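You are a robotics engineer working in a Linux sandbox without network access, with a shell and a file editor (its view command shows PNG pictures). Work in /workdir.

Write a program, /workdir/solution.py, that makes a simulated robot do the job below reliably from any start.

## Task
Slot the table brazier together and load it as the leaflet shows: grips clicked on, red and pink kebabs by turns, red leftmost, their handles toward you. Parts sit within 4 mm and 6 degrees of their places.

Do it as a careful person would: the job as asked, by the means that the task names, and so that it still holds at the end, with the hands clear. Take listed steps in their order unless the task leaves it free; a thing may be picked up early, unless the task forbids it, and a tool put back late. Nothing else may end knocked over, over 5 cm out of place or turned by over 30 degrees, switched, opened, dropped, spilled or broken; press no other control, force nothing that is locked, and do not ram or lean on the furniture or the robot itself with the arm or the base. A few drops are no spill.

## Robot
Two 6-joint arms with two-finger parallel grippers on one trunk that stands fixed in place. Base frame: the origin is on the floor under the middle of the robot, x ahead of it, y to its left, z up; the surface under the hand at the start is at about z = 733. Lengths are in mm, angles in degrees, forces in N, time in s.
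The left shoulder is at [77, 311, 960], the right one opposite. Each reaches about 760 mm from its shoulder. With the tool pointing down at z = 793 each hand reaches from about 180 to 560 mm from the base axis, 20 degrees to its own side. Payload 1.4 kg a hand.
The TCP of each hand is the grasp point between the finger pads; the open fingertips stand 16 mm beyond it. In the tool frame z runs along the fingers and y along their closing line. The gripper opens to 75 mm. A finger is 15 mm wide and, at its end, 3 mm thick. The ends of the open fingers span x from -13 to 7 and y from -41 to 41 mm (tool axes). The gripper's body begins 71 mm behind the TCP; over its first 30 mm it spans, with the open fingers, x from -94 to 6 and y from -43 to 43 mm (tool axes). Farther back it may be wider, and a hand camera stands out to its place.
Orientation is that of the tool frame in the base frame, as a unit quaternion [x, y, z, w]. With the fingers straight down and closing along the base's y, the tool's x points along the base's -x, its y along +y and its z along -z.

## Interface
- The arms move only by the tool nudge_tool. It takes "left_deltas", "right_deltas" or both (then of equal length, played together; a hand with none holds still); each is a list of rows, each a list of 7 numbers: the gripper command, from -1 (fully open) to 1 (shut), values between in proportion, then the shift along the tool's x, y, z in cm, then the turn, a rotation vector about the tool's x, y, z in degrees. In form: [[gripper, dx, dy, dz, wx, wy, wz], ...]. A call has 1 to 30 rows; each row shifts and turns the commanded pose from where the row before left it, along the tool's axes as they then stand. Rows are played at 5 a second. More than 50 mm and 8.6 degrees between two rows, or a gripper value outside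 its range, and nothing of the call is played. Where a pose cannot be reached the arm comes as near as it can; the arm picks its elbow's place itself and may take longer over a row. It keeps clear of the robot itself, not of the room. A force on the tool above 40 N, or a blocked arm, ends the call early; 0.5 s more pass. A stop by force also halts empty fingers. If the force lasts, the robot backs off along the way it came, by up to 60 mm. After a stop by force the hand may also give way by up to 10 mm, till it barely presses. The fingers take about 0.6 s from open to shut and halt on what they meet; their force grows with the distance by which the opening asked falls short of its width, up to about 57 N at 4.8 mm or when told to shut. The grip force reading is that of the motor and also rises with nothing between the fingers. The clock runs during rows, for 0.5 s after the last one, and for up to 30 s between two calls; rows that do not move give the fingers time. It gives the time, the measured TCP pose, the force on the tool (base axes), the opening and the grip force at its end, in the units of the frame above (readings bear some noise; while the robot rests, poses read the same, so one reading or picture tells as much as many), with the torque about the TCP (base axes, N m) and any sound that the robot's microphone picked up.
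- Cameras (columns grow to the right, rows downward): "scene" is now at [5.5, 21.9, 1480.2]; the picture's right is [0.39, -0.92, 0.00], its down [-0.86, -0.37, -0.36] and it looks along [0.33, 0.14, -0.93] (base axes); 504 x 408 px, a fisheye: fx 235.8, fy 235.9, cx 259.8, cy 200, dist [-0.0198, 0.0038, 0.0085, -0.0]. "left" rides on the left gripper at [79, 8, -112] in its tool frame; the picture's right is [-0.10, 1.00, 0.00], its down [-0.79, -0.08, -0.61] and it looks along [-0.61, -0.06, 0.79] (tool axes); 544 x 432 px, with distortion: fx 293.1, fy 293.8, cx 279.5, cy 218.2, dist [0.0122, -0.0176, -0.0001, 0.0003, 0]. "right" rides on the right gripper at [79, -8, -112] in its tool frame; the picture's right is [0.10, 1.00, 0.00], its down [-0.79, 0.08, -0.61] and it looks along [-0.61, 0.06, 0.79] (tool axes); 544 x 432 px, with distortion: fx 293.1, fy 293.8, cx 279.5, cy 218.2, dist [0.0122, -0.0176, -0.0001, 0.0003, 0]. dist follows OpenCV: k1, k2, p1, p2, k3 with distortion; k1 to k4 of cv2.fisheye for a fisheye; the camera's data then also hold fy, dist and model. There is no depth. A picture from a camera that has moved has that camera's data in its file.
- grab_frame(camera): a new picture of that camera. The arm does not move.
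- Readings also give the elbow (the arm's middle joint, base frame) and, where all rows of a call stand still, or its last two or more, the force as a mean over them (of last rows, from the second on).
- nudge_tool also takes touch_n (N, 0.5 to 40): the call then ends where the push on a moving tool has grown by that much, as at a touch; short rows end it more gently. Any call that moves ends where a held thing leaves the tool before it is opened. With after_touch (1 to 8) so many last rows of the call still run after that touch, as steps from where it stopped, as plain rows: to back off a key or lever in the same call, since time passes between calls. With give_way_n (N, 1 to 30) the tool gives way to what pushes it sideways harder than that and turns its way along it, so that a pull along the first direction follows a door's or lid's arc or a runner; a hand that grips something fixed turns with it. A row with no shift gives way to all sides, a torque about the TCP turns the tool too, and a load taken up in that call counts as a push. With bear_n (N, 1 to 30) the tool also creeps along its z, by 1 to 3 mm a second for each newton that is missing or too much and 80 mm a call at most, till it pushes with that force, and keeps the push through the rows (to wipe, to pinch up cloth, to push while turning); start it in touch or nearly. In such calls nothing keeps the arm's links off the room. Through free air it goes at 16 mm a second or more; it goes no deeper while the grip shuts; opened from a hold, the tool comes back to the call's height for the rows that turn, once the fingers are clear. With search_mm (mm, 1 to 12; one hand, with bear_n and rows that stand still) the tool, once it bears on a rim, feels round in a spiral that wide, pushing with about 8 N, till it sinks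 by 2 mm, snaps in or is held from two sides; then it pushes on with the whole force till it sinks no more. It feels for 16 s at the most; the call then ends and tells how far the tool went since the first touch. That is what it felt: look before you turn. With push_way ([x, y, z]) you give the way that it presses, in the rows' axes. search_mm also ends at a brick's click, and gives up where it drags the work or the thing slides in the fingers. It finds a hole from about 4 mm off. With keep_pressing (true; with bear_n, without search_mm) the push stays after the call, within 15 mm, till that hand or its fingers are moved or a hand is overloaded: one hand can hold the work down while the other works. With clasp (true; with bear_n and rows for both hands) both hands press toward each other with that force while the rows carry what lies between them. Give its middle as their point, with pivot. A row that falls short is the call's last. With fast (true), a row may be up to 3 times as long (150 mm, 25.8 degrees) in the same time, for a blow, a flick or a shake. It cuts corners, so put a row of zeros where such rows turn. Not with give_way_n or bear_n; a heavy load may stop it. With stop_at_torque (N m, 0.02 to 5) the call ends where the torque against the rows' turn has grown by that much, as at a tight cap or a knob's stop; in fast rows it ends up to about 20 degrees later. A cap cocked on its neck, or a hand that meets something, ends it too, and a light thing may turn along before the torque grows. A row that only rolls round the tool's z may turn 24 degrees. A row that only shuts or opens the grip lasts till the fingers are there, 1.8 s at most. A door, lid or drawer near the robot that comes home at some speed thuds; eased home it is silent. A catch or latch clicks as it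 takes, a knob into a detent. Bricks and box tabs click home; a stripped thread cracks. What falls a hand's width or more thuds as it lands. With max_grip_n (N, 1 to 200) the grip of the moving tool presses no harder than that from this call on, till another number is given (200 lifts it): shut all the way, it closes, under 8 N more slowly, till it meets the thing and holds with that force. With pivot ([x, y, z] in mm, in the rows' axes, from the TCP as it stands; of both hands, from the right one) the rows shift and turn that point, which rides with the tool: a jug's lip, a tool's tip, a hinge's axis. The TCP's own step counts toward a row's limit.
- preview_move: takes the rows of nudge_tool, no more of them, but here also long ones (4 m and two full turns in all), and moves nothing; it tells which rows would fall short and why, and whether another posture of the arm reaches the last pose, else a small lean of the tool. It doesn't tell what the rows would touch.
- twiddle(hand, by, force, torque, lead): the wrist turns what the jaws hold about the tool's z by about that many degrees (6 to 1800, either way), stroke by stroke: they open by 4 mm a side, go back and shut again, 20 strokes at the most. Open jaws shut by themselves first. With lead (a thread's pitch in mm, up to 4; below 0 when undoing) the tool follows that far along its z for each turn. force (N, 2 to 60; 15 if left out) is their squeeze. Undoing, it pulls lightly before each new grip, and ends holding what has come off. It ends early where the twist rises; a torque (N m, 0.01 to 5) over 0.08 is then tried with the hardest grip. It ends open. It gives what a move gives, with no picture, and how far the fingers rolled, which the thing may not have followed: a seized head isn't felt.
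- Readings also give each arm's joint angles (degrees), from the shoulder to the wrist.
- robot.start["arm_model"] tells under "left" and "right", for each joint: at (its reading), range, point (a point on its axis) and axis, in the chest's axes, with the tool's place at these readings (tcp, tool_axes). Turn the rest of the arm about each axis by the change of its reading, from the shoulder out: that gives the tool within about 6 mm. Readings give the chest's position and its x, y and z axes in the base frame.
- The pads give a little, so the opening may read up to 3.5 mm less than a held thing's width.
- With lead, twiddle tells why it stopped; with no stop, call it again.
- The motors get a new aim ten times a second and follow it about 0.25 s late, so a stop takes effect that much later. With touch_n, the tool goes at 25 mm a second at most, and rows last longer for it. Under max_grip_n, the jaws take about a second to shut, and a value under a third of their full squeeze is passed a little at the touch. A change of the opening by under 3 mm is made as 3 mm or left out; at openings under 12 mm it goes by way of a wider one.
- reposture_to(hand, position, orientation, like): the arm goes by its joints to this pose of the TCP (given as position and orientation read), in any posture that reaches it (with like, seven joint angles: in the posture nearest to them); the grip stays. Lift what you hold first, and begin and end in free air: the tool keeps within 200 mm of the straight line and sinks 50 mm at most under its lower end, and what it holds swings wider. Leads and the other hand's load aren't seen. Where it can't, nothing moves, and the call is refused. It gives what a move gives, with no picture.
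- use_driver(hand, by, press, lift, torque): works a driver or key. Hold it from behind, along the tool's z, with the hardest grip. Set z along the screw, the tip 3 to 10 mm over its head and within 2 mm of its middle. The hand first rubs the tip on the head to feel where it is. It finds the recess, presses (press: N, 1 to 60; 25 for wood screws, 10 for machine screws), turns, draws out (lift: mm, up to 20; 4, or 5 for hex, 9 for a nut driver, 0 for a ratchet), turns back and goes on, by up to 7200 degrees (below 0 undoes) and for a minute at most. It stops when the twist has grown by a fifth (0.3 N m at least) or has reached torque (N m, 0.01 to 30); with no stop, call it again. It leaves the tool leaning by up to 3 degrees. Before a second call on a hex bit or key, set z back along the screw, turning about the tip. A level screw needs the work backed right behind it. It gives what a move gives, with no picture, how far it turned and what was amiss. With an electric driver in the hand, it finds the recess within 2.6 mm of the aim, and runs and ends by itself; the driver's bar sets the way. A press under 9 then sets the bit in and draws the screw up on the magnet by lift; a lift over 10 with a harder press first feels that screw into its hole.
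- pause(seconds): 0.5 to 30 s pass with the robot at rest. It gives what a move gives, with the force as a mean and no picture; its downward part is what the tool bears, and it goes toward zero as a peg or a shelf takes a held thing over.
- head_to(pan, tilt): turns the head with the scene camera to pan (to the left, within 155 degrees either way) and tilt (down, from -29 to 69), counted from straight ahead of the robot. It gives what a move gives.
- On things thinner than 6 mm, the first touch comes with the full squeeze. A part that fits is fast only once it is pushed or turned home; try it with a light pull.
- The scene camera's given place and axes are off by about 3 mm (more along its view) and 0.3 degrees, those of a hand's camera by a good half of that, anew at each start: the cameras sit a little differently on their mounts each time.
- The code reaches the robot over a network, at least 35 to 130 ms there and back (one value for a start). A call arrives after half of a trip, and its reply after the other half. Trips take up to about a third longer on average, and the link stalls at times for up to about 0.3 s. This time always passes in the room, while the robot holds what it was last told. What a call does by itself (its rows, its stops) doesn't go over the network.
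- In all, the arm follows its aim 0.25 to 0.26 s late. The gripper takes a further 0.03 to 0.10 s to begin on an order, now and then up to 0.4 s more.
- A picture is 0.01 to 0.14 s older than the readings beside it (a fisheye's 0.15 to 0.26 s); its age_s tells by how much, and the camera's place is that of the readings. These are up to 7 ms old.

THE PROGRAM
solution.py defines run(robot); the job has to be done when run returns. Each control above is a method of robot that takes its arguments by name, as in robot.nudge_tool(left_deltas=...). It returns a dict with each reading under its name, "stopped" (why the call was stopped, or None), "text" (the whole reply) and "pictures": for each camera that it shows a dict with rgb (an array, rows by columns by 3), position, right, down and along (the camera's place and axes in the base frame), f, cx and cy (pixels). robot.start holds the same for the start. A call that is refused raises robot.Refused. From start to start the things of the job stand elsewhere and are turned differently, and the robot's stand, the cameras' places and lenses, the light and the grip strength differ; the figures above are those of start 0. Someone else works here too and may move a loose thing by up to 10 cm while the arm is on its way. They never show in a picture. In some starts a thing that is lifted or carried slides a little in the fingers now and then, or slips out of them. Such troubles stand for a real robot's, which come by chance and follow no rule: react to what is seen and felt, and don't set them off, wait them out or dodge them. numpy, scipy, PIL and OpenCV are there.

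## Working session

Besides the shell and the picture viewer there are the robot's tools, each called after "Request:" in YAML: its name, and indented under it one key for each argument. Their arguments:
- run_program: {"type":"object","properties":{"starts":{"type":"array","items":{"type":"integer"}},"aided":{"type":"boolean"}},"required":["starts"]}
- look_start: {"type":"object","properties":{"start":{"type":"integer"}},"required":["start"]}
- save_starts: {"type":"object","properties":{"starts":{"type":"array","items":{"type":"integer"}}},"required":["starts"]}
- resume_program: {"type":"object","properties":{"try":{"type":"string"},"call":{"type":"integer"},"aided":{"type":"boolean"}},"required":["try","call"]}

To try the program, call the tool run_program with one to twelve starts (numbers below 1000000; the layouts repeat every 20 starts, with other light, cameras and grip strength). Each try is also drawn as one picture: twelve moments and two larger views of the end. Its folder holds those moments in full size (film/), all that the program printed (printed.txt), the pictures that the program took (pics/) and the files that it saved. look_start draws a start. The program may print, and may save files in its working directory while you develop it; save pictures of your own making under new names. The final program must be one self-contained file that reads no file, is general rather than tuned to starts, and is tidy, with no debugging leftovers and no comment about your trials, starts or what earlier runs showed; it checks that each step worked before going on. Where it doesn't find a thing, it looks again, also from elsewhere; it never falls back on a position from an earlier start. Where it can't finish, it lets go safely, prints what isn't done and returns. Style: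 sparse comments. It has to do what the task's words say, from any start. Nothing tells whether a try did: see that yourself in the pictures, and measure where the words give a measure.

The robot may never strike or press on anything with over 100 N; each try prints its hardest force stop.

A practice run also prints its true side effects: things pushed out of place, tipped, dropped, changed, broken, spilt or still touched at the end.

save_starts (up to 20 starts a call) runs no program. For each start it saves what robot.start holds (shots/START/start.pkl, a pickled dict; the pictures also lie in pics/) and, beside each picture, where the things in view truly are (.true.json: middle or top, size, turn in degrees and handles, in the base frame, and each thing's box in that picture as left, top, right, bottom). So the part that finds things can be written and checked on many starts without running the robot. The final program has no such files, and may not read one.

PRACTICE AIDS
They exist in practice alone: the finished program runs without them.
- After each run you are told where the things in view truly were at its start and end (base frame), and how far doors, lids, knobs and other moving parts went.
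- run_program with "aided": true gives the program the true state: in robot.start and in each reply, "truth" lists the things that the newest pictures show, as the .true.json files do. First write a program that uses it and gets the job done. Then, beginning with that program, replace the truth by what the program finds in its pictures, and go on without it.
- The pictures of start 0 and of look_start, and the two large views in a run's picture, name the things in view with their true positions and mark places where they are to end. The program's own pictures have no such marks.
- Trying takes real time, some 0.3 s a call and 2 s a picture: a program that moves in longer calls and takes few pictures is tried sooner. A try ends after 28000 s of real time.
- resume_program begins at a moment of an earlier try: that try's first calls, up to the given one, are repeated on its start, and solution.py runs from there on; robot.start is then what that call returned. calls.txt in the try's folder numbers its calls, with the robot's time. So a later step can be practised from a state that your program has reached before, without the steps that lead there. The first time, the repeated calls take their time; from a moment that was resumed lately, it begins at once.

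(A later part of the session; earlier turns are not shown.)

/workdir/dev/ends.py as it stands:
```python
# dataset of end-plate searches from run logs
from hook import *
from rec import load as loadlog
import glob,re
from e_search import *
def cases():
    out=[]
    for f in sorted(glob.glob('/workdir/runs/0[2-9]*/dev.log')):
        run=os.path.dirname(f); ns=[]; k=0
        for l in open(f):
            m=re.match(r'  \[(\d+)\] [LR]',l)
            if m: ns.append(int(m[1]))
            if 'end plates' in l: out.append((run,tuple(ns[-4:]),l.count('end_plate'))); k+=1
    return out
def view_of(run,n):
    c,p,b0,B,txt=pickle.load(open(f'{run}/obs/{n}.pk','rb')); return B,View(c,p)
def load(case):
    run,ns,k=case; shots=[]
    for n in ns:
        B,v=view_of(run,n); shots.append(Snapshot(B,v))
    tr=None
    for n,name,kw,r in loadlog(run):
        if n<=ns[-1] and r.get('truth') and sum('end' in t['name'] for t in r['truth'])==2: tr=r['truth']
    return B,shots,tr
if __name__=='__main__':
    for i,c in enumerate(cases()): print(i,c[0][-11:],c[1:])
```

```bash
cd /workdir; cat src/j_job.py
```

```text
from i_handling import *  # DEV


# ---------------------------------------------------------------- job

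def stage(kind, spots, rise, entry, play, dip=0, hops=((0, 0),), steps=(-3,), safe=4.5, turns=(0, 180), snap=False,
          on=None):
    """One picture of the leaflet. The spots are in the frame of the base, whose x points to the robot's left.
    A part comes in from `rise` above its spot, meets its guides at `entry` and is within them `dip` lower; if it
    catches, it is tried a little aside, by each of the `hops`. It goes on down by the heights in `steps`, may be
    let go below the height `safe`, from where its weight takes it home, and is left with some `play`."""
    return SimpleNamespace(**locals())


def notches(xs):
    return [shift(x, 0, FLOOR + SIDE_RISE + NOTCH + 1) @ turn("z", -90) for x in xs]


AROUND = ((0, 0), (0, 1.5), (0, -1.5), (2, 0), (-2, 0))
ACROSS = [(0, y) for y in (0, 0.7, -0.7, 1.4, -1.4, 0, 2.1, -2.1)]
STAGES = [
    stage("end_plate", [shift(x, 0, FLOOR) @ turn("z", 90) for x in (END_X, -END_X)], 55, 20,
          (0.6, 0.5, 0.6, 1, 0.2, 0.3), 10, AROUND, safe=9),
    stage("side_plate", [shift(0, y, FLOOR + SIDE_RISE) for y in (SIDE_Y, -SIDE_Y)], 88, 65,
          (0.7, 0.7, 0.6, 1, 0.2, 0.3), 10, AROUND, (24, 10, -3), 27),
    stage("grate", [shift(0, 0, FLOOR + LEDGE)], 100, 70, (9, 9, 0.6, 0.2, 0.2, 9), 10),
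    stage("briquette", [shift(x, 0, FLOOR + LEDGE + 18.8) for x in (68, -68)], 90, 12, (9, 9, 0.7, 2, 0.5, 9),
          steps=(6,), safe=10.5),
    stage("grip", [shift(x, 0, FLOOR + TAB_TOP - 16) @ turn("z", 90) for x in (END_X, -END_X)], 50, 16,
          (1, 0.5, 1, 1, 1, 1), 5, ACROSS, safe=9.5, snap=True, on="end_plate"),
    stage("red_kebab", notches(NOTCHES[::-2]), 45, 8, (9, 1, 0.7, 3, 0.5, 0.7), steps=(-1.5,), turns=(0,)),
    stage("pink_kebab", notches(NOTCHES[-2::-2]), 45, 8, (9, 1, 0.7, 3, 0.5, 0.7), steps=(-1.5,), turns=(0,))]
PASSING, GIVE_UP = 6.0, 7
SMALL = ("briquette", "grip")
MOVABLE = SMALL + ("grate",)
TROUBLES = (Setback, ArithmeticError, LookupError, ValueError)


def by_air(kind, g):
    """Whether a thing held in this grasp goes straight to the other hand, rather than by way of the table."""
    return "plate" in kind or g.style == "ends"


def reach_cost(belief, bases):
    """How awkward the hardest seats are for each pose of the base, by grasps in which their parts can come."""
    bases, total = bases @ turn("z", 180 * (heading(bases) < 0)), 0
    for stage, spot in ((STAGES[1], 1), (STAGES[2], 0), (STAGES[5], 0), (STAGES[6], 0)):
        choices, names, best = grasps(stage.kind), belief.named(stage.kind), 8
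        plain = choices.cost == 0
        for hand, angle in itertools.product(HANDS, stage.turns):
            usable = np.full(plain.sum(), stage.kind == "side_plate" or not names)
            for name in names:
                picks = grasps_at(hand, stage.kind, belief.pose(name))[plain]
                usable |= np.isfinite(rate(belief, hand, name, belief.pose(name), picks, least=4))
            tools = (bases @ stage.spots[spot] @ turn("z", angle))[:, None] @ choices.pose[plain][usable]
            costs = awkwardness(belief, hand, tools, shift(z=stage.rise) @ tools, 4) + (hand == "right") * (spot == 1)
            best = np.minimum(best, costs.min(1, initial=8))
        total = total + best ** 3
    return np.cbrt(total)


def floor_room(belief, names, points):
    """Distance of points on the table from the footprints of the named things."""
    free = np.uint8(relief(belief, names) == 0)
    signed = cv2.distanceTransform(free, cv2.DIST_L2, 5) - cv2.distanceTransform(1 - free, cv2.DIST_L2, 5)
    return 2 * sample(signed, cells(points))


def rim_room(belief, names, bases):
    """Room between the named things and the rim of the base, for each of its poses."""
    ring = np.array(rounded(150, 102.5, 10))
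    rim = np.vstack([np.linspace(a, b, int(norm(a - b) / 14) + 1, False) for a, b in zip(ring, np.roll(ring, 1, 0))])
    return floor_room(belief, names, carry(bases, np.c_[rim, np.zeros(len(rim))])).min(1)


def plan_slide(belief, leeway):
    """Poses that slide the base past its neighbours till it lies across, with all its seats in reach.
    Parts that are easily moved may be in the way, at a price."""
    start, loose = belief.pose("base"), belief.named(*MOVABLE)
    askew = abs(wrap(heading(start) - 90, 180))
    if askew < 15.5 and reach_cost(belief, start[None])[0] < 2.8 + leeway:
        return []
    axes = span(120, 8), span(128, 8), span(110 if askew > 40 else 20 + 5 * round(askew / 5), 5)
    dx, dy, angle = grid(*axes)
    poses = shift(dx, dy) @ start @ turn("z", angle)
    room = rim_room(belief, set(belief.things) - {"base", *loose}, poses)
    crowding = np.minimum(np.exp((14 - room) / 5), 1e4)
    spacing = np.array([rim_room(belief, [name], poses) for name in loose]).reshape(-1, len(poses))
    large = np.array([name == "grate" for name in loose])
    hindrance = crowding + (5 + 5 * large) @ ramp(spacing, 18, 8)
    index = np.arange(len(poses)).reshape([len(axis) for axis in axes])
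    edges = []
    for step in list(itertools.product((-1, 0, 1), repeat=3))[14:]:
        a, b = (index[tuple(slice(max(s * k, 0), n + min(s * k, 0)) for k, n in zip(step, index.shape))].ravel()
                for s in (1, -1))
        edges.append((norm(np.array(step) * (8, 8, 12)) * (1 + (hindrance[a] + hindrance[b]) / 4), a, b))
    weight, a, b = np.concatenate(edges, 1)
    graph = coo_matrix((weight, (a.astype(int), b.astype(int))), (len(poses),) * 2)
    cost, before = dijkstra(graph, False, len(poses) // 2, return_predecessors=True)
    askew = np.abs(wrap(heading(poses) - 90, 180))
    cost += np.where(askew < 14, 60 * crowding + (120 + 200 * large) @ ramp(spacing + 12 * large[:, None], 32, 20) + 2 * askew, np.inf)
    cost += 5 * np.maximum(np.abs(poses[:, 0, 3] - 485) - 20, 0)
    goals = np.r_[np.argsort(cost)[:400], np.argsort(cost + 1e4 * (poses[:, 0, 3] > 495))[:400]]
    route = [goals[np.argmin(cost[goals] + 20 * np.maximum(reach_cost(belief, poses[goals]), 2) ** 3)]]
    while before[route[-1]] >= 0:
        route.append(before[route[-1]])
    note("slide", poses[route[0]][:2, 3], heading(poses[route[0]]), room[route[::-1]].round(), reach_cost(belief, poses[route[:1]]))  # DEV
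    return list(poses[route[-2::-1]])


def blockers(belief, route):
    """The parts that the base would brush on its route, or hem in at the end."""
    rooms = {name: rim_room(belief, [name], np.array(route)) for name in belief.named(*MOVABLE) * bool(route)}
    return [name for name, room in rooms.items() if room.min() < 8 or room[-1] < 20 * (name != "grate")]


class Job(Handler):
    """Works through the leaflet."""

    def __init__(self, robot):
        super().__init__(robot)
        self.setbacks, self.slides, self.route = 0, 0, []

    def slide_base(self, route):
        """Pinches the rim of the base and slides it along the first part of the route."""
        B, choices, route = self.belief, grasps("base"), route[:9]
        costs = np.array([[rate(B, hand, "base", T, choices) for T in [B.pose("base")] + route]
                          for hand in HANDS]).max(1) + choices.cost
        move = to_vector(inv(B.pose("base")) @ route[-1])
        push = unit(np.r_[move[:2], 130 * move[5] * DEG])
        costs += np.abs(130 * push[2] - choices.pose[:, 0, 3] * push[1] + choices.pose[:, 1, 3] * push[0]) / 50
        if not np.isfinite(costs.min()):
            if len(route) == 1:
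                raise Setback("no hold on the base")
            return self.slide_base(route[:len(route) // 2])
        k, best = np.unravel_index(costs.argmin(), costs.shape)
        hand, g = HANDS[k], choices[best]
        self.seize(hand, "base", g)
        local = inv(B.pose("base")) @ B.pose(hand)
        try:
            for T in route:
                if self.glide(hand, T @ local, 45):
                    raise Setback("the base is stuck")
            self.settle(hand, T @ local, 1.5, 5)
            note("slid", to_vector(inv(T) @ B.pose("base")), self.trim[hand])  # DEV
        finally:
            self.let_go(hand, "base")
            T = B.pose("base")
            B.put("base", "base", shift(*T[:2, 3], TABLE) @ turn("z", heading(T)), [5, 5, 0.4, 0.1, 0.1, 2.5])
        self.glide(hand, shift(z=60) @ B.pose(hand))
        self.confirm("base", hand, "scene")

    def places(self, stage):
        """The ways in which a part may sit in the first free spot of a stage."""
        facing = turn("z", 0 if heading(self.belief.pose("base")) > 0 else 180)
        taken = {place.spot: name for name, place in self.placed.items()}
        for k, spot in enumerate(stage.spots):
            if (stage.kind, k) not in taken:
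                on = taken.get((stage.on, k), "base")
                pose = (facing if on == "base" else inv(self.placed[on].pose) @ facing) @ spot
                return [SimpleNamespace(stage=stage, on=on, pose=pose @ turn("z", angle), spot=(stage.kind, k))
                        for angle in stage.turns]
        return []

    def seat_costs(self, hand, name, places, choices, least=2.5):
        B, costs = self.belief, np.full((len(places), len(choices)), np.inf)
        usable = np.isin(choices.style, ("flat", "edge"))
        held = choices[usable]
        held.pose = held.held
        for row, place in zip(costs, places * int(usable.any())):
            T = shift(z=1.5 * max(place.stage.steps[-1], 0)) @ B.pose(place.on) @ place.pose
            row[usable] = rate(B, hand, name, T, held, place.stage.rise, least)
            if len(place.stage.hops) > 1:
                # Pushed by a hand that leans much, a part locks in its guides.
                row[usable] += (tilt(T @ held.pose) / 39) ** 10
        return costs

    def onward_costs(self, name, places):
        """For each hand and grasp: the cost of seating the thing, and of doing so or else passing it on."""
        choices, onward = grasps(KINDS[name]), {}
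        direct = {hand: self.seat_costs(hand, name, places, choices).min(0) for hand in HANDS}
        for hand in HANDS:
            theirs, costs = direct[OTHER[hand]], direct[hand].copy()
            theirs = np.where(theirs <= np.sort(theirs)[5], theirs, np.inf)
            for k in np.flatnonzero((choices.style == "flat") & (costs > 2 * PASSING)):
                g = choices[k]
                taken = taking_costs(hand, g, inv(g.held), choices, theirs) if by_air(KINDS[name], g) else theirs
                costs[k] = min(costs[k], 2 * PASSING + min(taken.min(), theirs.min() + 15))
            onward[hand] = costs + choices.cost
        return direct, onward

    def pick_costs(self, hand, name, T):
        """The grasps on a thing at T, and their costs. After setbacks chance has a say, so that others get tried."""
        choices = grasps_at(hand, self.belief.things[name].kind, T)
        chance = self.rng.uniform(0, 0.7 * self.setbacks, len(choices))
        for pose in [pose for thing, pose in self.missed if thing == name]:
            far, angle = gap(pose, choices.pose)
            chance += 2 * ((far < 10) & (angle < 12))
        return choices, rate(self.belief, hand, name, T, choices) + choices.cost + chance

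    def choose(self, names, places):
        """The hand, thing and grasp that begin the easiest way to one of the places."""
        B, options, kind = self.belief, [], places[0].stage.kind
        direct, onward = self.onward_costs(names[0], places)
        for name, hand in itertools.product(names, HANDS):
            choices, first = self.pick_costs(hand, name, B.pose(name))
            first += burden(B, name, names)
            options += [(cost + seat, True, hand, name, g) for cost, seat, g in zip(first, direct[hand], choices)]
            options += [(cost + PASSING * (1 if by_air(kind, g) else 4), not by_air(kind, g), hand, name, g)
                        for cost, g in zip(first, choices)]
        best, choice = np.inf, None
        for cost, final, hand, name, g in sorted(options, key=lambda option: option[0]):
            if not final and cost + onward[OTHER[hand]].min() < best:
                cost += taking_costs(hand, g, inv(g.held), grasps(kind), onward[OTHER[hand]]).min()
            elif not final:
                continue
            if cost < best:
                best, choice = cost, (hand, name, g)
        if choice is None:
            raise Setback(f"no way to take a {kind} to its place")
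        note("choose", choice[:2], choice[2].style, to_vector(choice[2].pose), round(best, 1))  # DEV
        return choice

    def actual_grasp(self, hand, name):
        grasp = np.array([self.grasp[hand]], GRASP).view(np.recarray)
        grasp.held[0] = inv(self.belief.relative(name, hand)[0])
        return grasp

    def free_spots(self, hand, name, worth=lambda poses: 0):
        """Poses on free parts of the table in which the hand can leave the thing, the best first."""
        B, shape, g = self.belief, self.belief.shape(name), self.actual_grasp(hand, name)[0]
        rest = np.eye(4) if g.style == "flat" else self.origin[name]
        rest = shift(*-carry(rest, [shape.middle])[0]) @ rest
        low, high = B.fence + (230, -250)
        x, y, angle = self.rng.uniform((B.front, low, 0), (560, high, 360), (20000, 3)).T
        poses = grounded(shape, shift(x, y) @ turn("z", angle) @ rest)
        points = carry(poses, shape.skin[::len(shape.skin) // 60 + 1])
        room = floor_room(B, set(B.things) - {name}, points).min(1)
        free = (room > 12) & ((points[..., :2] > (B.front + 12, low)) & (points[..., 1:2] < high)).all((1, 2))
        for T in self.route:
            swept = inside(SHAPES["base"], carry(inv(T), points[free] * (1, 1, 0) + (TABLE + 6) * UP)).min(1)
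            free[free] = swept > (28 if KINDS[name] in SMALL else 14)
        poses, room = poses[free], room[free]
        costs = awkwardness(B, hand, poses @ g.held, shift(z=60) @ poses @ g.held)
        costs += (KINDS[name] in SMALL) * np.maximum(32 - room, 0) / 5
        poses, costs = poses[np.isfinite(costs)][:1200], costs[np.isfinite(costs)][:1200]
        if not len(poses):
            return []
        costs += worth(poses) + np.abs(poses[:, 1, 3]) / 150 + self.rng.uniform(0, 1, len(costs))
        roomy = (T for T in poses[np.argsort(costs)[:250]]
                 if clearance(B, hand, T @ g.held, g.opening, (name, OTHER[hand]), {}, sink=20) > 9)
        return list(itertools.islice(roomy, 30))

    def relay(self, hand, name, places):
        """Sets the thing down where either hand can take it anew and reach its place."""
        B, shape = self.belief, self.belief.shape(name)
        direct, onward = self.onward_costs(name, places)
        for h, (k, g) in itertools.product(HANDS, enumerate(grasps(KINDS[name]))):
            if by_air(KINDS[name], g):
                direct[h][k] = PASSING + taking_costs(h, g, inv(g.held), grasps(KINDS[name]), onward[OTHER[h]]).min()
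            direct[h][k] = min(direct[h][k], 40)

        def worth(poses):
            rests, best = np.array([settled(shape, T) for T in poses]), 99
            for h in HANDS:
                choices = grasps_at(h, KINDS[name], rests[0])
                usable = np.isfinite(choices.cost)
                tools = rests[:, None] @ choices.pose[usable]
                costs = awkwardness(B, h, tools, shift(z=50) @ tools) + (choices.cost + direct[h])[usable]
                best = np.minimum(best, costs.min(1))
            return best

        spots = self.free_spots(hand, name, worth)
        costs = [min((self.pick_costs(h, name, settled(shape, T))[1] + direct[h]).min() for h in HANDS) for T in spots]
        if not np.isfinite(costs).any():
            raise Setback(f"no spot to leave {name} for another grasp")
        note("relay", to_vector(spots[np.argmin(costs)]), np.round(costs[:8], 1), min(costs))  # DEV
        self.lower(hand, name, spots[np.argmin(costs + np.arange(len(costs)) / 20)])

    def carry_on(self, hand, name, due):
        """Seats the held thing or, if this grasp can't or its turn has not come, passes it on."""
        kind = KINDS[name]
        places = self.places(next(stage for stage in STAGES if stage.kind == kind))
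        costs = self.seat_costs(hand, name, places, self.actual_grasp(hand, name), 0)[:, 0]
        note("put", name, hand, places[0].spot, costs.round(1))  # DEV
        if kind == due.kind and costs.min() > 1.5 * PASSING and by_air(kind, self.grasp[hand]):
            meeting = self.meeting(hand, name, grasps(kind), self.onward_costs(name, places)[1][OTHER[hand]])
            if meeting:
                return self.hand_over(hand, name, *meeting)
            self.setbacks += 1
        if kind == due.kind and np.isfinite(costs.min()):
            return self.put(hand, name, places[costs.argmin()])
        if "plate" in kind:
            return self.lower(hand, name, self.origin[name])
        return self.relay(hand, name, places)

    def clear_away(self, name):
        """Picks up a thing that is in the way of the base."""
        if KINDS[name] == "grip" and name not in self.inspected:
            self.inspect(name)
        options = [(cost, hand, g) for hand in HANDS for g, cost in zip(*self.pick_costs(hand, name, self.belief.pose(name)))]
        cost, hand, g = min(options, key=lambda option: option[0])
        if not np.isfinite(cost):
            raise Setback(f"no way to move {name} aside")
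        self.pick(hand, name, g)

    def at_hand(self, kind):
        """The parts of a kind that are still to be placed and whose poses are known well."""
        return [name for name in self.belief.named(kind) if name not in self.placed
                and (kind != "end_plate" or name in self.inspected)]

    def fetch(self, places):
        kind = places[0].stage.kind
        if not self.at_hand(kind):
            for name in set(self.belief.named(kind)) - set(self.placed):
                self.forget(name)
            self.search(kind)
        if not self.at_hand(kind):
            raise Setback(f"no {kind} found")
        for name in sorted(set(self.at_hand(kind)) - self.inspected) * (kind == "grip"):
            self.inspect(name)
        self.pick(*self.choose(self.at_hand(kind), places))

    def reopen(self):
        """Counts the parts that do not sit in their places as not placed."""
        for name, place in list(self.placed.items()):
            misfit = self.misfit(name, place) if name in self.belief.things else np.full(6, 99)
            if norm(misfit[:3]) > 3.2 or norm(misfit[3:]) > 5:
                print(f"{name} does not sit right")
                del self.placed[name]

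    def check(self):
        """Looks the finished brazier over from two sides."""
        B, shots = self.belief, []
        for name in self.placed:
            B.loosen(name, [0.7] * 6, shift(*centre(B, name)))
        points = carry(B.pose("base"), np.c_[rounded(140, 120, 40), [100] * 16])
        for _ in range(2):
            if self.glance(points, shots, (300, 400)):
                for name in B.named("grip", "red_kebab", "pink_kebab"):
                    found = track(B, self.view, name, self.slack(name))
                    note("check", name, round(found.seen), round(found.quality, 2), self.misfit(name, self.placed[name]))  # DEV
                    if found.seen > 15 and found.quality < 0.4:
                        raise Lost(name)
        self.reopen()

    def step(self):
        """Makes the next move. Returns whether the job is done."""
        B = self.belief
        if "base" not in B.things or not self.calibrated:
            self.search(*COUNTS)
            return False
        self.reopen()
        holding = [(hand, name) for hand in HANDS for name in B.held(hand)]
        if not holding:
            self.route = [] if self.placed else plan_slide(B, 1.0 * self.slides)
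        due = next(filter(self.places, STAGES), None)
        if holding:
            self.carry_on(*holding[0], due)
        elif blockers(B, self.route):
            self.clear_away(blockers(B, self.route)[0])
        elif self.route:
            self.slides += 1
            self.slide_base(self.route)
        elif due:
            self.fetch(self.places(due))
        else:
            self.check()
            return not any(map(self.places, STAGES))
        return False

    def back_off(self):
        """Ends all pressing, notes what has slipped away and lifts low hands clear."""
        B = self.belief
        for hand in HANDS:
            if B.pressing[hand]:
                self.bear(hand, 0.0)
            for name in [name for name in B.held(hand) if B.opening[hand] < max(1, self.grasp[hand].width - 8)]:
                print(f"{name} has slipped out of the fingers")
                self.forget(name)
                self.relax(hand)
            if not B.held(hand) and not self.asked[hand]:
                self.jaws(hand, B.opening[hand] + 16)
            if clearance(B, hand, B.pose(hand), ignore=[OTHER[hand]]) < 10:
                rising = shift(z=[50, 35, 20, 0]) @ B.pose(hand)
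                self.glide(hand, rising[np.argmax(B.solve(hand, rising)[1] > 0)], 50)

    def recover(self, setback):
        """Looks at everything anew, and more closely at a thing that was lost from sight."""
        B, name, shots = self.belief, getattr(setback, "name", None), []
        self.back_off()
        self.search()
        if name not in B.things:
            return
        if KINDS[name] == "grip":
            self.inspected.discard(name)
        parent = B.things[name].parent
        if parent in HANDS:
            B.loosen(name, [8, 1, 8, 3, 20, 3], B.pose(parent))
            return self.confirm(name, "scene", parent)
        for _ in range(2):
            if self.glance(carry(B.pose(name), B.shape(name).corners), shots, (250, 350)):
                found = track(B, self.view, name, ([10, 10, 6, 6, 6, 8], shift(*centre(B, name))))
                if shows(found) and found.quality > 0.65:
                    return
        if name != "base" or not self.placed:
            self.forget(name)

    def retire(self):
        """Sets down whatever is still held and takes the hands away."""
        B = self.belief
        for hand in HANDS:
            with contextlib.suppress(*TROUBLES):
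                self.back_off()
            for name in B.held(hand):
                spots = self.free_spots(hand, name)[:3]
                spots.insert(0 if "plate" in name else 3, self.origin[name])
                for T in spots:
                    with contextlib.suppress(*TROUBLES):
                        if B.held(hand):
                            self.lower(hand, name, T)
            with contextlib.suppress(*TROUBLES):
                self.park(hand)

    def work(self):
        setback, furthest = None, 0
        for _ in range(150):
            try:
                if setback:
                    self.recover(setback)
                setback = None
                if self.step():
                    break
            except TROUBLES as trouble:
                note(__import__("traceback").format_exc())  # DEV
                print(f"setback: {trouble}")
                setback, self.setbacks = trouble, self.setbacks + 1
                if self.setbacks > GIVE_UP:
                    break
            if len(self.placed) > furthest:
                furthest, self.setbacks = len(self.placed), 0
        self.retire()
        left = [name for name, kind in KINDS.items() if name not in self.placed and any(s.kind == kind for s in STAGES)]
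        print("not done: " + ", ".join(left) if left else "the brazier is assembled and loaded")


def run(robot):
    Job(robot).work()
```

```bash
cd /workdir; cat src/e_search.py
```

```text
from d_vision import *  # DEV


# ---------------------------------------------------------------- search

BRASS, BARS = ANY, ANY + 1
PALETTE = np.vstack([COLOURS[:ANY] @ METRIC, (-0.25, -0.1, 0.03)])
DECK = np.array([152.0, 412.0, 895.0])
GROUNDS = dict(tray=[WHITE], leaflet=[WHITE, DARK, BARS, BRASS], rack=[BRASS], side_plate=[DARK, BARS, BRASS, BROWN, WHITE],
               **dict.fromkeys(("base", "grate", "end_plate", "briquette"), [DARK, BARS, BRASS]))
TILTS = dict(grip=(0, 90), end_plate=(0, 92, 99), side_plate=(90,))
RAISED = dict(red_kebab=5, pink_kebab=5, base=4, racked_sides=RACK_FLOOR)


def slab(xs, ys, zs, colour):
    return np.array(list(itertools.product(xs, ys, zs)), float), colour


OUTLINES = {kind: [solid for solid in shape.solids if solid[1] != ANY] for kind, shape in SHAPES.items()}
OUTLINES.update(leaflet=OUTLINES["leaflet"][:1], grate=[slab((-114, 114), (-59, 59), (0, 4), BARS)],
                side_plate=[slab((-140, 140), (-1.5, 1.5), (0, 72), BRASS)],
                racked_sides=[slab((-140, 140), (y - 1.5, y + 1.5), (0, 72), BRASS) for y in (0, RACK_PITCH)])


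def square(size):
    return np.ones((size, size), np.uint8)


def ramp(value, low, high):
    return np.clip((value - low) / (high - low), 0, 1)


def table_spots(front, height):
    return np.column_stack(grid(np.arange(front, 840, 5.0), np.arange(-550, 590, 5.0), height))


def paint(mask, view, points):
    uv = view.project(points[points[:, 2] > 15])
    if len(uv) > 2:
        cv2.fillConvexPoly(mask, cv2.convexHull(np.clip(uv, -2000, 2000).round().astype(np.int32)), 1)


def silhouette(belief, view, camera, names, grow):
    mask = np.zeros(view.size[::-1], np.uint8)
    for name in names:
        T, s = inv(camera) @ belief.pose(name), belief.shape(name)
        for _, skin in s.hulls[:s.body if name == view.camera else None]:
            paint(mask, view, carry(T, skin))
    return cv2.dilate(mask, square(2 * grow + 1))


class Snapshot:
    """A picture sorted by colour, with the place that it was taken from."""

    def __init__(self, belief, view):
        self.view, self.pose, self.joints = view, belief.pose(view.key), dict(belief.joints)
        self.hidden = self.mask(belief, HANDS, 4)
        self.paint(self.hidden, np.column_stack(grid((0, DECK[0]), np.linspace(-DECK[1], DECK[1], 9), DECK[2])))
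        for hand in set(HANDS) - {view.camera}:
            for ball, radius in zip(arm_spheres(hand, belief.pose(hand)), ARM_RADII):
                self.paint(self.hidden, ball + np.vstack([np.eye(3), -np.eye(3)]) * radius * 1.2)
        features = view.features - self.wood(self.hidden | self.mask(belief, belief.things))
        light = features[..., 0].copy()
        features[..., 0] = np.clip(light, -0.7, 0.2)
        miss = norm((features[..., None, :] - PALETTE) / (0.2, 0.3, 0.2)) ** 2
        odds = np.exp((miss.min(-1, keepdims=True) - miss) / 2)
        like = list(np.moveaxis(odds / odds.sum(-1, keepdims=True), -1, 0))
        like[DARK] = np.maximum(like[DARK] + like[WHITE] * ramp(light, -0.05, -0.25), ramp(light, -0.45, -0.6) / 2)
        reach = 2 * int(view.focal[0] * 14 / (self.pose[2, 3] - TABLE)) + 1
        like[WHITE] = cv2.morphologyEx(like[WHITE], cv2.MORPH_CLOSE, square(reach + 4))
        _, hue, saturation = np.moveaxis(cv2.blur(features, (3, 3)), -1, 0)
        like[BRASS] = ramp(light, -0.05, -0.18) * ramp(hue, 0.16, 0.04) * ramp(np.abs(saturation), 0.4, 0.25)
        like[BRASS] -= cv2.morphologyEx(like[BRASS], cv2.MORPH_OPEN, square(4 * reach))
        stripes = cv2.blur(np.abs(light - cv2.blur(light, (reach // 2 | 1,) * 2)), (reach, reach))
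        like.append(ramp(stripes, 0.05, 0.15) * (cv2.blur(light, (reach, reach)) < -0.3))
        self.like, self.smooth = np.dstack(like).astype(np.float32), cv2.GaussianBlur(view.features, (0, 0), 0.8)

    def wood(self, covered):
        """The colour of the bare table, as it varies over the picture."""
        features, table = self.view.features, np.zeros_like(covered)
        for y in range(-520, 560, 120):
            self.paint(table, np.column_stack(grid(np.linspace(220, 800, 6), (y, y + 120), TABLE)))
        bare = table > covered
        ground = features[bare] if bare.sum() > 100 else features.reshape(-1, 3)
        wood = np.median(ground[ground[:, 2] >= np.median(ground[:, 2])], 0)
        size = int(self.view.focal[0] * 170 / (self.pose[2, 3] - TABLE))
        for scale in (4 * size, size, size, size):
            weight = (bare * np.exp(-norm((features - wood - (0.08, 0, 0)) / (0.25, 0.2, 0.2)) ** 2) + 1e-4)[..., None]
            sums = np.dstack([weight * np.where(weight > 1e-3, features, wood), weight]).astype(np.float32)
            sums = cv2.blur(cv2.blur(sums, (scale, scale)), (scale, scale))
            wood = sums[..., :3] / sums[..., 3:]
        return wood

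    def lookup(self, image, points, outside=0, channel=slice(None)):
        local = carry(inv(self.pose).astype(points.dtype), points)
        uv = np.clip(self.view.project(local) + 1.5, 0, self.view.size + 1).astype(int)
        return np.pad(image, ((1, 1), (1, 1), (0, 0)), constant_values=outside)[uv[..., 1], uv[..., 0], channel]

    def paint(self, mask, points):
        paint(mask, self.view, carry(inv(self.pose), points))

    def mask(self, belief, names, grow=1):
        return silhouette(belief, self.view, self.pose, names, grow)

    def evidence(self, belief, backdrops=()):
        """For each pixel and colour: 1 where it shows, -1 where it doesn't, 0 where known things leave it open."""
        out = 2 * self.like - 1
        for name in set(belief.things) - set(backdrops):
            kind, colours = belief.things[name].kind, range(BARS + 1)
            covered = self.mask(belief, [name], 2 if kind in GROUNDS else 1) > 0
            out[covered] = np.maximum(out[covered], 0) * ~np.isin(colours, GROUNDS.get(kind, colours))
        out[self.hidden > 0] = 0
        return out


@functools.lru_cache
def faces(kind, count):
    """Points spread evenly over a thing's faces, with the outward area and the colour that each stands for."""
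    triangles = [(points[simplex], plane[:3], colour) for points, colour in OUTLINES[kind]
                 for convex in [ConvexHull(points)] for simplex, plane in zip(convex.simplices, convex.equations)]
    corners, normals, colours = map(np.array, zip(*triangles))
    areas = np.cumsum(norm(np.cross(corners[:, 1] - corners[:, 0], corners[:, 2] - corners[:, 0])) / 2)
    k = np.searchsorted(areas, (np.arange(count) + 0.5) / count * areas[-1])
    shares = np.diff(np.sort(np.outer(np.arange(count), (0.7549, 0.5698)) % 1), prepend=0, append=1)
    return np.einsum("ni,nij->nj", shares, corners[k]), normals[k] * areas[-1] / count, colours[k]


def coverage(shots, kind, poses, count, size=1.0):
    """Area of the thing that lies on its colours less the area that does not, and the whole area, over all views."""
    points, areas, colours = faces(kind, count)
    middle = points.mean(0)
    X = carry(poses, middle + size * (points - middle)).astype(np.float32)
    score = whole = 0
    for shot, evidence in shots:
        facing = np.maximum(unit(carry(inv(poses), shot.pose[None, :3, 3])[:, 0] - middle) @ areas.T, 0) * size ** 2
        score, whole = score + (facing * shot.lookup(evidence, X, channel=colours)).sum(1), whole + facing.sum(1)
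    return score, whole


def outline_match(shots, kind, poses, reach):
    """Length of the thing's outline that lies on edges of the pictures, with the thing's colour inside."""
    s, total = SHAPES[kind].samples.astype(np.float32), 0
    s, poses = s[::len(s) // 150 + 1], poses.astype(np.float32)
    for shot, evidence in shots:
        rays = unit(carry(inv(poses), shot.pose[None, :3, 3])[:, 0] - SHAPES[kind].middle).astype(np.float32)
        a, b = rays @ s[:, 6:9].T, rays @ s[:, 9:12].T
        k, i = np.nonzero((a > 0) != (b > 0))
        out = np.abs(b[k, i, None]) * s[i, 6:9] + np.abs(a[k, i, None]) * s[i, 9:12]
        inner, outer = (np.einsum("nij,nj->ni", poses[k, :3, :3], s[i, :3] + side * unit(out)) + poses[k, :3, 3]
                        for side in (-reach, reach))
        step = np.tanh(norm(shot.lookup(shot.smooth, outer) - shot.lookup(shot.smooth, inner)) / 0.3)
        own = shot.lookup(evidence, inner, channel=s[i, 15].astype(int)) > 0
        total = total + np.bincount(k, step * own * s[i, 14] * norm(np.cross(rays[k], s[i, 3:6])), len(poses))
    return total


def outline(kind):
    """The corners of a thing's coloured parts, and their middle."""
    corners = np.vstack([points for points, _ in OUTLINES[kind]])
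    return corners, (corners.min(0) + corners.max(0)) / 2


def scatter(belief, shots, kind, turns, rng, near=None):
    """Poses with the given turns and any heading: around a point, else where the pictures show the thing's colour."""
    middle = outline(kind)[1]
    spots = table_spots(belief.front, TABLE + RAISED.get(kind, 0) + middle[2])
    if near is None:
        shown = sum(shot.lookup(evidence, spots, channel=OUTLINES[kind][-1][1]) for shot, evidence in shots)
        odds = np.maximum(shown.astype(float), 0) ** 2 + 1e-6
    else:
        odds = np.exp(-(norm((spots - near)[:, :2]) / 110) ** 2) + 1e-9
    spots = spots[rng.choice(len(spots), len(turns), p=odds / odds.sum())]
    return shift(*spots.T) @ turn("z", rng.uniform(0, 360, len(turns))) @ turns @ shift(*-middle)


def anneal(belief, kind, poses, rest, rate, rng, free):
    """Improves poses by ever finer random steps. Returns the best ones that differ."""
    corners, middle = outline(kind)
    radius, freedom = norm(corners - middle).max(), np.array([1, 1, free, free, free, 1])
    box = np.array(list(itertools.product(*zip(corners.min(0), corners.max(0)))))
    for scale in (20, 14, 10, 7, 5, 3.5, 2.5, 1.5, 1):
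        poses = rest(poses)
        x, y, _ = carry(poses, [middle])[:, 0].T
        score = rate(poses, scale) * (x > belief.front) * (np.abs(y - 20) < 570)
        order, marks, best = np.argsort(-score), carry(poses, box), []
        while len(order) and len(best) < (1 + 3 * free) * (30 if scale > 7 else 10):
            best.append(order[0])
            order = order[norm(marks[order] - marks[order[0]]).max(1) > 20]
        if scale == 1:
            return poses[[k for k in best if score[k] >= 0.6 * score[best[0]]] or best[:1]]
        seeds = poses[np.repeat(best, 12 + 150 // np.arange(2, len(best) + 2))]
        if kind == "end_plate" and scale > 3:
            seeds[::4] = seeds[::4] @ shift(z=95) @ turn("y", 180)
        steps = rng.normal(size=(len(seeds), 6)) * freedom * np.repeat((scale, 1.3 * scale / radius / DEG), 3)
        pivots = shift(*carry(seeds, [middle])[:, 0].T)
        steps = pivots @ from_vector(steps * rng.uniform(0.2, 1, (len(seeds), 1))) @ inv(pivots)
        poses = np.vstack([poses[best], steps @ seeds])


def propose(belief, shot, kind, rng):
    """Poses on the table in which a thing best explains the picture, each with the share of it that shows."""
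    shots = [(shot, shot.evidence(belief))]

    def rest(poses):
        return shift(z=TABLE + RAISED.get(kind, 0) - carry(poses, outline(kind)[0])[..., 2].min(1)) @ poses

    def rate(poses, scale):
        score, whole = coverage(shots, kind, poses, 120 if scale > 7 else 400)
        if kind in ("briquette", "grip"):
            return 1.45 * score - 0.45 * coverage(shots, kind, poses, 120, 1.8)[0]
        return score * (score / whole) ** (2 * (kind == "racked_sides"))

    poses = scatter(belief, shots, kind, turn("x", rng.choice(TILTS.get(kind, [0]), 3000)), rng)
    poses = anneal(belief, kind, poses, rest, rate, rng, False)
    return [(T, fill) for T, fill in zip(poses, np.divide(*coverage(shots, kind, poses, 400))) if fill > 0.1]


def cells(points):
    return points[..., :2] / 2 + (0, 400)


def relief(belief, names):
    """A map of the heights of the named things over the table."""
    heights = np.zeros((800, 500), np.float32)
    solids = [carry(belief.pose(name), corners) for name in names for corners, _ in belief.shape(name).solids]
    for corners in sorted(solids, key=lambda corners: corners[:, 2].max()):
        pixels = cv2.convexHull(cells(corners).round().astype(np.int32))
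        cv2.fillConvexPoly(heights, pixels, max(corners[:, 2].max() - TABLE, 0.1))
    return heights


def propose_leaning(belief, snapshots, kind, rng, near=None):
    """Poses of any slant in which a thing's outline fits the pictures. It is low over the table or, if it has
    fallen near a point, lies on whatever is there."""
    fallen, count = near is not None, 16000
    shots = [(shot, shot.evidence(belief, ("base", "grate") if fallen else ("leaflet",))) for shot in snapshots]
    for shot, evidence in shots * fallen:
        # Within the dark brazier, a thing shows by its smooth faces and by edges that are not the brazier's own.
        for name in belief.named("base", "side_plate", "end_plate"):
            evidence[cv2.morphologyEx(shot.mask(belief, [name], 0), cv2.MORPH_GRADIENT, square(9)) > 0, DARK] = 0
        grain = cv2.erode(cv2.blur(np.hypot(*np.gradient(shot.smooth[..., 0])), (5, 5)), square(7))
        evidence[..., DARK] -= 1.3 * np.maximum(evidence[..., DARK], 0) * ramp(grain, 0.02, 0.036)
    heights = relief(belief, set(belief.things) - {"leaflet"} if fallen else ())
    points = SHAPES[kind].skin if fallen else outline(kind)[0]

    def rest(poses):
        X = carry(poses, points[::len(points) // 200 + 1])
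        low = (X[..., 2] - TABLE - np.maximum(sample(heights, cells(X)) - 5, 0)).min(1)
        lift = low if len(poses) < count else rng.normal(0, 15, count)
        return shift(z=np.clip(lift, 0, 8 if fallen else 30) - low) @ poses

    def rate(poses, scale):
        fill = np.divide(*coverage(shots, kind, poses, 120))
        return outline_match(shots, kind, poses, max(2, min(scale / 2, 4 + 6 * (kind == "end_plate")))) * ramp(fill, -0.2 * fallen, 0.8)

    roll, pitch = rng.normal(0, rng.choice((0, 8, 25), (2, count)))
    turns = turn("y", pitch * fallen) @ turn("x", rng.choice(TILTS.get(kind, [0]), count) + roll)
    poses = anneal(belief, kind, scatter(belief, shots, kind, turns, rng, near), rest, rate, rng, True)
    if "kebab" in kind:
        # How a kebab is rolled hardly shows; it lies flat more often than not.
        poses = poses @ turn("x", -np.arctan2(poses[:, 2, 1], poses[:, 2, 2]) / DEG)
    return poses


def is_gone(belief, shot, name):
    """Whether the picture speaks against the thing's believed place more than for it."""
    shots = [(shot, shot.evidence(belief, [name]))]
    score, whole = coverage(shots, belief.things[name].kind, belief.pose(name)[None], 400)
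    FILLS.append(f"{name}:{score[0] / whole[0]:.2f}")  # DEV
    return score[0] < -0.1 * whole[0]
FILLS=[]  # DEV


def enter(belief, name, kind, T, far=5.0, leaning=False):
    """Puts a thing into the belief at a pose that is good to about `far`."""
    belief.put(name, kind, T, [0.01] * 6)
    angle = far / SHAPES[kind].radius / DEG
    sigma = [far, far, far, angle, angle, angle] if leaning else [far, far, 0.5, 0.3, 0.3, angle]
    belief.loosen(name, sigma, shift(*carry(T, [SHAPES[kind].middle])[0]))


def lay(belief, name, kind, T):
    """Enters a thing found on the table, or the rack with its two side plates. Returns the names to check."""
    if kind != "racked_sides":
        enter(belief, name, kind, T)
        return [name]
    if heading(T) > 0:
        T = T @ shift(0, RACK_PITCH) @ turn("z", 180)
    enter(belief, "rack", "rack", shift(z=-RACK_FLOOR) @ T, 14)
    names = ["side_plate1", "side_plate2"]
    for k, name in enumerate(names):
        belief.put(name, "side_plate", shift(0, k * RACK_PITCH, RACK_FLOOR), [3, 0.7, 0.5, 1, 0.2, 0.4], "rack")
        belief.attach(name, None)
    return names


def adopt_best(belief, trials):
    """Makes the belief the one with the best score. Returns that score."""
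    score, best = max(trials, key=lambda trial: trial[0], default=(0.0, belief))
    vars(belief).update(vars(best))
    return score


def adopt(belief, view, name, kind, candidates):
    """Enters a thing at the candidate pose whose edges agree best with the picture. Returns whether any did."""
    trials = []
    for T, fill in candidates:
        trial = copy.deepcopy(belief)
        score = fill + fit(trial, view, lay(trial, name, kind, T), 0.45).quality
        trials += [(score, trial)] * int(score > 0.85)
        if score > 1.4:
            break
    return adopt_best(belief, trials) > 0


def spot(belief, shot, name, kind, rng):
    return adopt(belief, shot.view, name, kind, propose(belief, shot, kind, rng)[:4])


def recall(belief, shots, name):
    """Fits a thing in earlier pictures of the hands' cameras. Returns the share of its edges that agree."""
    now, fits = belief.joints, []
    for shot in [shot for shot in shots[::-1] if shot.view.camera in HANDS] * 2:
        belief.joints = shot.joints
        fits.append(fit(belief, shot.view, [name], 0.5))
    belief.joints, fits = now, fits[len(fits) // 2:]
    return sum(f.quality * f.seen for f in fits) / (sum(f.seen for f in fits) + 10)


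def place_leaning(belief, shots, name, kind, rng, near=None):
    """Enters a thing at the proposed pose whose edges agree best with the pictures. Returns how well they do."""
    belief.things.pop(name, None)
    trials = []
    for T in propose_leaning(belief, shots, kind, rng, near)[:4]:
        trial = copy.deepcopy(belief)
        enter(trial, name, kind, T, 5, True)
        trials.append((recall(trial, shots, name), trial))
        if trials[-1][0] > 0.55:
            break
    return adopt_best(belief, trials)


def place_end_plates(belief, shots, names, rng):
    """Enters the end plates, each in turn with the other one known. Returns how well each agrees."""
    agreement = dict.fromkeys(names, 0.0)
    for name in names * len(names):
        if agreement[name] < 0.55:
            agreement[name] = place_leaning(belief, shots, name, "end_plate", rng)
    return agreement


def pocket_side(belief, shot, name):
    """Above 0 if the seams round a grip's pocket show where it is believed to be, below 0 if they show opposite."""
    T = inv(shot.pose) @ belief.pose(name)
    facing = unit(inv(T)[:3, 3] - (0, 0, 13))[1]
    x, z = np.meshgrid(np.arange(-25, 25.1, 0.5), np.arange(2, 24.1, 0.5))
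    face = sample(shot.view.log, shot.view.project(carry(T, np.dstack([x, 0 * x + 6.1 * np.sign(facing), z])))).mean(-1)

    def seams(face):
        return np.ptp(face[:15, 13:26].mean(0)) + np.ptp(face[:15, -26:-13].mean(0)) + np.ptp(face[23:34].mean(1))

    return ramp(abs(facing), 0.3, 0.7) * (seams(face) - seams(face[::-1]))


def settle_grip(belief, shots, name):
    """Enters a grip standing or lying, whichever the pictures bear out. Returns whether they leave no doubt."""
    T, trials = belief.pose(name), []
    standing = shift(*carry(T, [(0, 0, 13)])[0, :2], TABLE) @ turn("z", heading(T))
    for rest in (standing, standing @ shift(0, 13, 6.1) @ turn("x", 90)):
        trial = copy.deepcopy(belief)
        enter(trial, name, "grip", rest, 6)
        agreement = recall(trial, shots, name)
        pocket = np.mean([pocket_side(trial, shot, name) for shot in shots])
        trials.append(SimpleNamespace(pose=trial.pose(name), score=agreement + min(abs(pocket), 0.5) / 3, pocket=pocket))
    best = max(trials, key=lambda trial: trial.score)
    GRIPS[:] = [(round(t.score, 2), round(t.pocket, 2)) for t in trials]  # DEV
    if best.score < 0.5 or abs(trials[0].score - trials[1].score) < 0.12 or best is trials[1] and abs(best.pocket) < 0.2:
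        return False
    enter(belief, name, "grip", best.pose @ shift(z=26) @ turn("y", 180) if best.pocket < -0.2 else best.pose, 1.5)
    return True
GRIPS=[]  # DEV
```

```bash
cd /workdir; cat src/g_looking.py; cat dev/t49.py
```

```text
from f_motion import *  # DEV
def note(*words): pass  # DEV


# ---------------------------------------------------------------- looking

LANDMARKS = ("base", "grate", "briquette", "end_plate", "side_plate", "grip", "tray", "red_kebab", "pink_kebab")


def centre(belief, name):
    return carry(belief.pose(name), [belief.shape(name).middle])[0]


def viewpoints(belief, hand, targets, distances, rng, count=500):
    """Random tool poses from which the hand's camera sees one of the points past the fingers."""
    targets = np.atleast_2d(targets)
    targets = targets[rng.integers(len(targets), size=count)]
    way = targets - shoulder(hand)
    joints = np.zeros((count, 6))
    joints[:, 0] = np.arctan2(way[:, 1], way[:, 0]) / DEG
    joints[:, 3:] = rng.uniform((25, -45, -105), (105, 45, 105), (count, 3))
    tools = forward(hand, joints)
    rays = unit(np.c_[rng.uniform(-0.38, -0.1, count), rng.uniform(-0.2, 0.2, count), np.ones(count)])
    seen = CAMERA_PLACE[hand] + rays * rng.uniform(*distances, (count, 1))
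    tools[:, :3, 3] = targets - np.einsum("nij,nj->ni", tools[:, :3, :3], seen)
    joints, spare = belief.solve(hand, tools)
    return joints[spare > 6]


def doubt_after(belief, view, names, H, root):
    """Log volume of the uncertainty of H x that a picture of these things would leave."""
    information = np.eye(root.shape[1])
    E = visible_edges(belief, view, names)
    if E is not None:
        J = np.einsum("nk,nkr->nr", E.across, linearise(belief, view, E, root)[1])
        information += (J.T * E.count * np.where(norm(E.contrast) > 0, 0.5, 0.15) / E.sigma ** 2) @ J
    A = H @ root
    return np.linalg.slogdet(A @ np.linalg.solve(information, A.T) + 0.04 * np.eye(len(H)))[1] / 2


class Watcher(Rig):
    """Keeps the belief true to the pictures."""

    def __init__(self, robot):
        super().__init__(robot)
        self.rng = np.random.default_rng(0)

    def slack(self, name):
        """How a thing may have moved unnoticed, and about which pose."""
        seated = self.belief.things[name].parent
        return ([2, 2, 3, 2, 2, 2] if seated else [6, 6, 0.3, 0.3, 0.3, 4]), shift(*centre(self.belief, name))

    def observe(self, camera, focus=(), extra=3):
        """Takes a picture and fits the things in focus and a few others. Returns the fits by name."""
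        self.view = self.picture(camera)
        B, view = self.belief, self.view
        if camera in HANDS and not B.held(camera) and B.spread(view.key, camera)[1] > 0.12:
            fit(B, view, [camera])
        names = B.named(*LANDMARKS)
        E = visible_edges(B, view, names)
        weight = np.zeros(len(names)) if E is None else np.bincount(
            E.owner, E.count * np.where(norm(E.contrast) > 0, 1, 0.3), len(names))
        others = [names[k] for k in np.argsort(-weight) if weight[k] > 6 and names[k] not in focus]
        anchors = [name for name in others if B.things[name].parent not in HANDS]
        if anchors and B.spread(view.key, anchors[0])[3:].max() > 1.0:
            fit(B, view, anchors[:6])
        fits = {name: track(B, view, name) for name in others[:extra]}
        fits.update({name: track(B, view, name, self.slack(name)) for name in focus})
        return fits

    def aim_camera(self, hand, targets, names, H, distances=(230, 330), margin=35.0, tries=14):
        """Takes the hand to where a picture of the named things tells most about H x."""
        B = self.belief
        joints = viewpoints(B, hand, targets, distances, self.rng)[:90]
        if len(joints):
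            joints = joints[clearance(B, hand, B.true_tool(hand, joints), reach=margin + 5) >= margin][:tries]
        variance, axes = np.linalg.eigh(B.P)
        root, here, costs = axes * np.sqrt(np.maximum(variance, 0)), B.joints[hand], []
        for candidate in joints:
            B.joints[hand] = candidate
            costs.append(doubt_after(B, self.lens[hand], names, H, root) + 0.25 * effort(hand, here, candidate))
        B.joints[hand] = here
        for k in np.argsort(costs)[:3]:
            if plan_path(B, hand, joints[k], 0.75 * margin) is not None:
                self.travel(hand, joints[k], 0.75 * margin)
                return True
        return False

    def calibrate(self, hand, views=6):
        """Learns how the arm's readings err, from views of the things on its side of the table."""
        B = self.belief
        names = B.named(*LANDMARKS)
        targets = [centre(B, n) for n in names if (centre(B, n)[1] - 30) * SIDE[hand] > -120]
        H = np.vstack([np.eye(len(B.x))[B.blocks[hand, part]] / np.c_[ARM_ERRORS[part]] * 6
                       for part in ("zero", "sag", "stand")])
        for k in range(views):
            wary = B.spread(hand)[3:].max() > 1.0
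            if self.aim_camera(hand, targets, names, H, (330, 400) if wary else (230, 340), 80 if wary else 45):
                self.observe(hand, extra=6)
        self.park(hand)


COUNTS = dict(leaflet=1, tray=1, base=1, grate=1, rack=1, side_plate=2, red_kebab=3, pink_kebab=3, briquette=2, grip=2,
              end_plate=2)
KINDS = {kind + (str(k + 1) if count > 1 else ""): kind for kind, count in COUNTS.items() for k in range(count)}
TALLEST = TABLE + 132


class Finder(Watcher):
    """Finds the things that the belief lacks."""

    def __init__(self, robot):
        super().__init__(robot)
        self.calibrated, self.inspected = set(), set()

    def missing(self, *kinds):
        return [name for name, kind in KINDS.items() if kind in kinds and name not in self.belief.things]

    def forget(self, name):
        self.belief.things.pop(name, None)
        self.inspected.discard(name)

    def overview(self, pan):
        self.take(self.robot.head_to(pan=pan, tilt=58))
        B = self.belief
        self.view = self.picture("scene")
        for name in B.named("base", "tray"):
            track(B, self.view, name, ([45, 45, 0.3, 0.2, 0.2, 10], shift(*centre(B, name))))
        shot, spots = Snapshot(B, self.view), table_spots(150, TABLE)
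        if not B.things:
            B.front = np.percentile(spots[shot.lookup(shot.like, spots, channel=WOOD) > 0.6, 0], 1) - 8
        for name in B.named("grate", "briquette", "grip", "red_kebab", "pink_kebab", "end_plate"):
            if B.things[name].parent is None and is_gone(B, shot, name):
                self.forget(name)
        note("fills", *FILLS); FILLS.clear()  # DEV
        return shot

    def glance(self, points, shots, distances):
        """Adds a picture of the points by a free hand, from a side that the earlier ones were not taken from."""
        B, options, target = self.belief, [], points.mean(0)
        seen = unit(np.array([B.mounts["scene"][:3, 3]] + [shot.pose[:3, 3] for shot in shots]) - target)
        for hand in [hand for hand in HANDS if not B.held(hand) and target[1] * SIDE[hand] > -150]:
            lens, joints = self.lens[hand], viewpoints(B, hand, target, distances, self.rng, 800)[:200]
            if len(joints):
                tools = B.true_tool(hand, joints)
                cameras = tools @ B.mounts[hand]
                uv = lens.project(carry(inv(cameras), points))
                shown = (lens.inside(uv, 15) > sample(silhouette(B, lens, B.pose(lens.key), [hand], 8), uv)).mean(1)
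                ways = unit(cameras[:, :3, 3] - target)
                novelty = np.minimum(np.arccos((ways @ seen.T).max(1)) / DEG, 25) - 60 * np.maximum(0.8 - ways[:, 2], 0)
                costs = 2 * effort(hand, B.joints[hand], joints) - novelty - 80 * shown - target[1] * SIDE[hand] / 10
                clear = clearance(B, hand, tools, ignore=[OTHER[hand]]) > 30
                options += [(cost, hand, j) for cost, j in zip(costs[clear], joints[clear])]
        for _, hand, joints in sorted(options, key=lambda option: option[0])[:5]:
            if not B.held(OTHER[hand]):
                self.park(OTHER[hand])
            if plan_path(B, hand, joints) is not None:
                self.travel(hand, joints)
                self.observe(hand, extra=4)
                shots.append(Snapshot(B, self.view))
                return True
        return False

    def spot_all(self, shot):
        for name, kind in KINDS.items():
            if name not in self.belief.things and kind != "end_plate":
                spot(self.belief, shot, name, "racked_sides" if kind == "rack" else kind, self.rng)

    def find_end_plates(self, overview):
        """These may stand, lie or lean, also on one another; it takes several views to tell."""
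        B, names, shots = self.belief, self.missing("end_plate"), []
        spots = table_spots(B.front + 20, TABLE + 40)
        dark = overview.lookup(cv2.erode(overview.evidence(B), square(3)), spots, channel=DARK) > 0.5
        if dark.sum() < 15:
            dark = norm(spots - centre(B, "rack") - (130, 0, 0)) < 120
        for views in (4, 3):
            for name in names:
                self.forget(name)
            for _ in range(views):
                self.glance(self.rng.choice(spots[dark], 60), shots, (300, 420))
            agreement = place_end_plates(B, shots or [overview], names, self.rng)
            note("end plates", agreement)  # DEV
            if min(agreement.values()) > 0.42:
                break
        self.inspected |= {name for name in names if agreement[name] > 0.33}

    def inspect(self, name):
        """Settles from near whether a grip stands or lies, and which side its pocket is on."""
        B, shots = self.belief, []
        for _ in range(3):
            if not self.glance(carry(B.pose(name), B.shape(name).corners), shots, (190, 250)):
                break
            if len(shots) > 1 and settle_grip(B, shots, name):
                note("pocket", name, GRIPS)  # DEV
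                return self.inspected.add(name)
            note("unsure", name, GRIPS)  # DEV
        raise Lost(name)

    def search(self, *kinds):
        """Looks over the table by the head's camera, and for missing things of these kinds also by the hands'."""
        B, plain = self.belief, set(kinds) - {"end_plate"}
        B.floor = TALLEST
        try:
            for hand in HANDS:
                self.park(hand)
            for pan in (0, 25, -25):
                if pan == 0 or self.missing(*plain):
                    shots = [self.overview(pan)]
                    self.spot_all(shots[0])
            if "tray" in B.things and "rack" in B.things:
                B.fence = np.array([min(B.pose("tray")[1, 3] - 380, -600), B.pose("rack")[1, 3] + 450])
            for hand in sorted(set(HANDS) - self.calibrated, reverse=True):
                self.calibrate(hand)
                self.calibrated.add(hand)
            if self.missing(*kinds):
                self.shut_free_hands()
            for y, x in zip(*grid((330, 0, -330), (320, 600))):
                if self.missing(*plain) and self.glance(np.c_[circle(120, 12, x, y), [TABLE] * 12], shots, (360, 440)):
                    self.spot_all(shots.pop())
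            if self.missing(*set(kinds) - plain):
                self.find_end_plates(shots[0])
        finally:
            B.floor = TABLE

    def shut_free_hands(self):
        for hand in HANDS:
            if not self.belief.held(hand):
                self.jaws(hand, 4)
from ends import *
run='/workdir/runs/042_start40'
for ns in ((298,346,409),(298,346,294),(298,344,384),(346,323,409)):
    shots=[]
    for n in ns:
        B,v=view_of(run,n); shots.append(Snapshot(B,v))
    print([n for n in B.things if 'briq' in n]); name='briquette2'; B.things.pop(name,None)
    for seed in range(2):
        t=time.time(); P=propose_leaning(B,shots,'briquette',np.random.default_rng(seed),np.array([450,90,900]))
        out=[]
        for T in P[:4]:
            b=copy.deepcopy(B); enter(b,name,'briquette',T,5,True); a=recall(b,shots,name); out.append(f'{b.pose(name)[:3,3].round()} {heading(b.pose(name)):.0f} {a:.2f}')
        print(ns,*out,f'{time.time()-t:.0f}s',sep=' | ')
```

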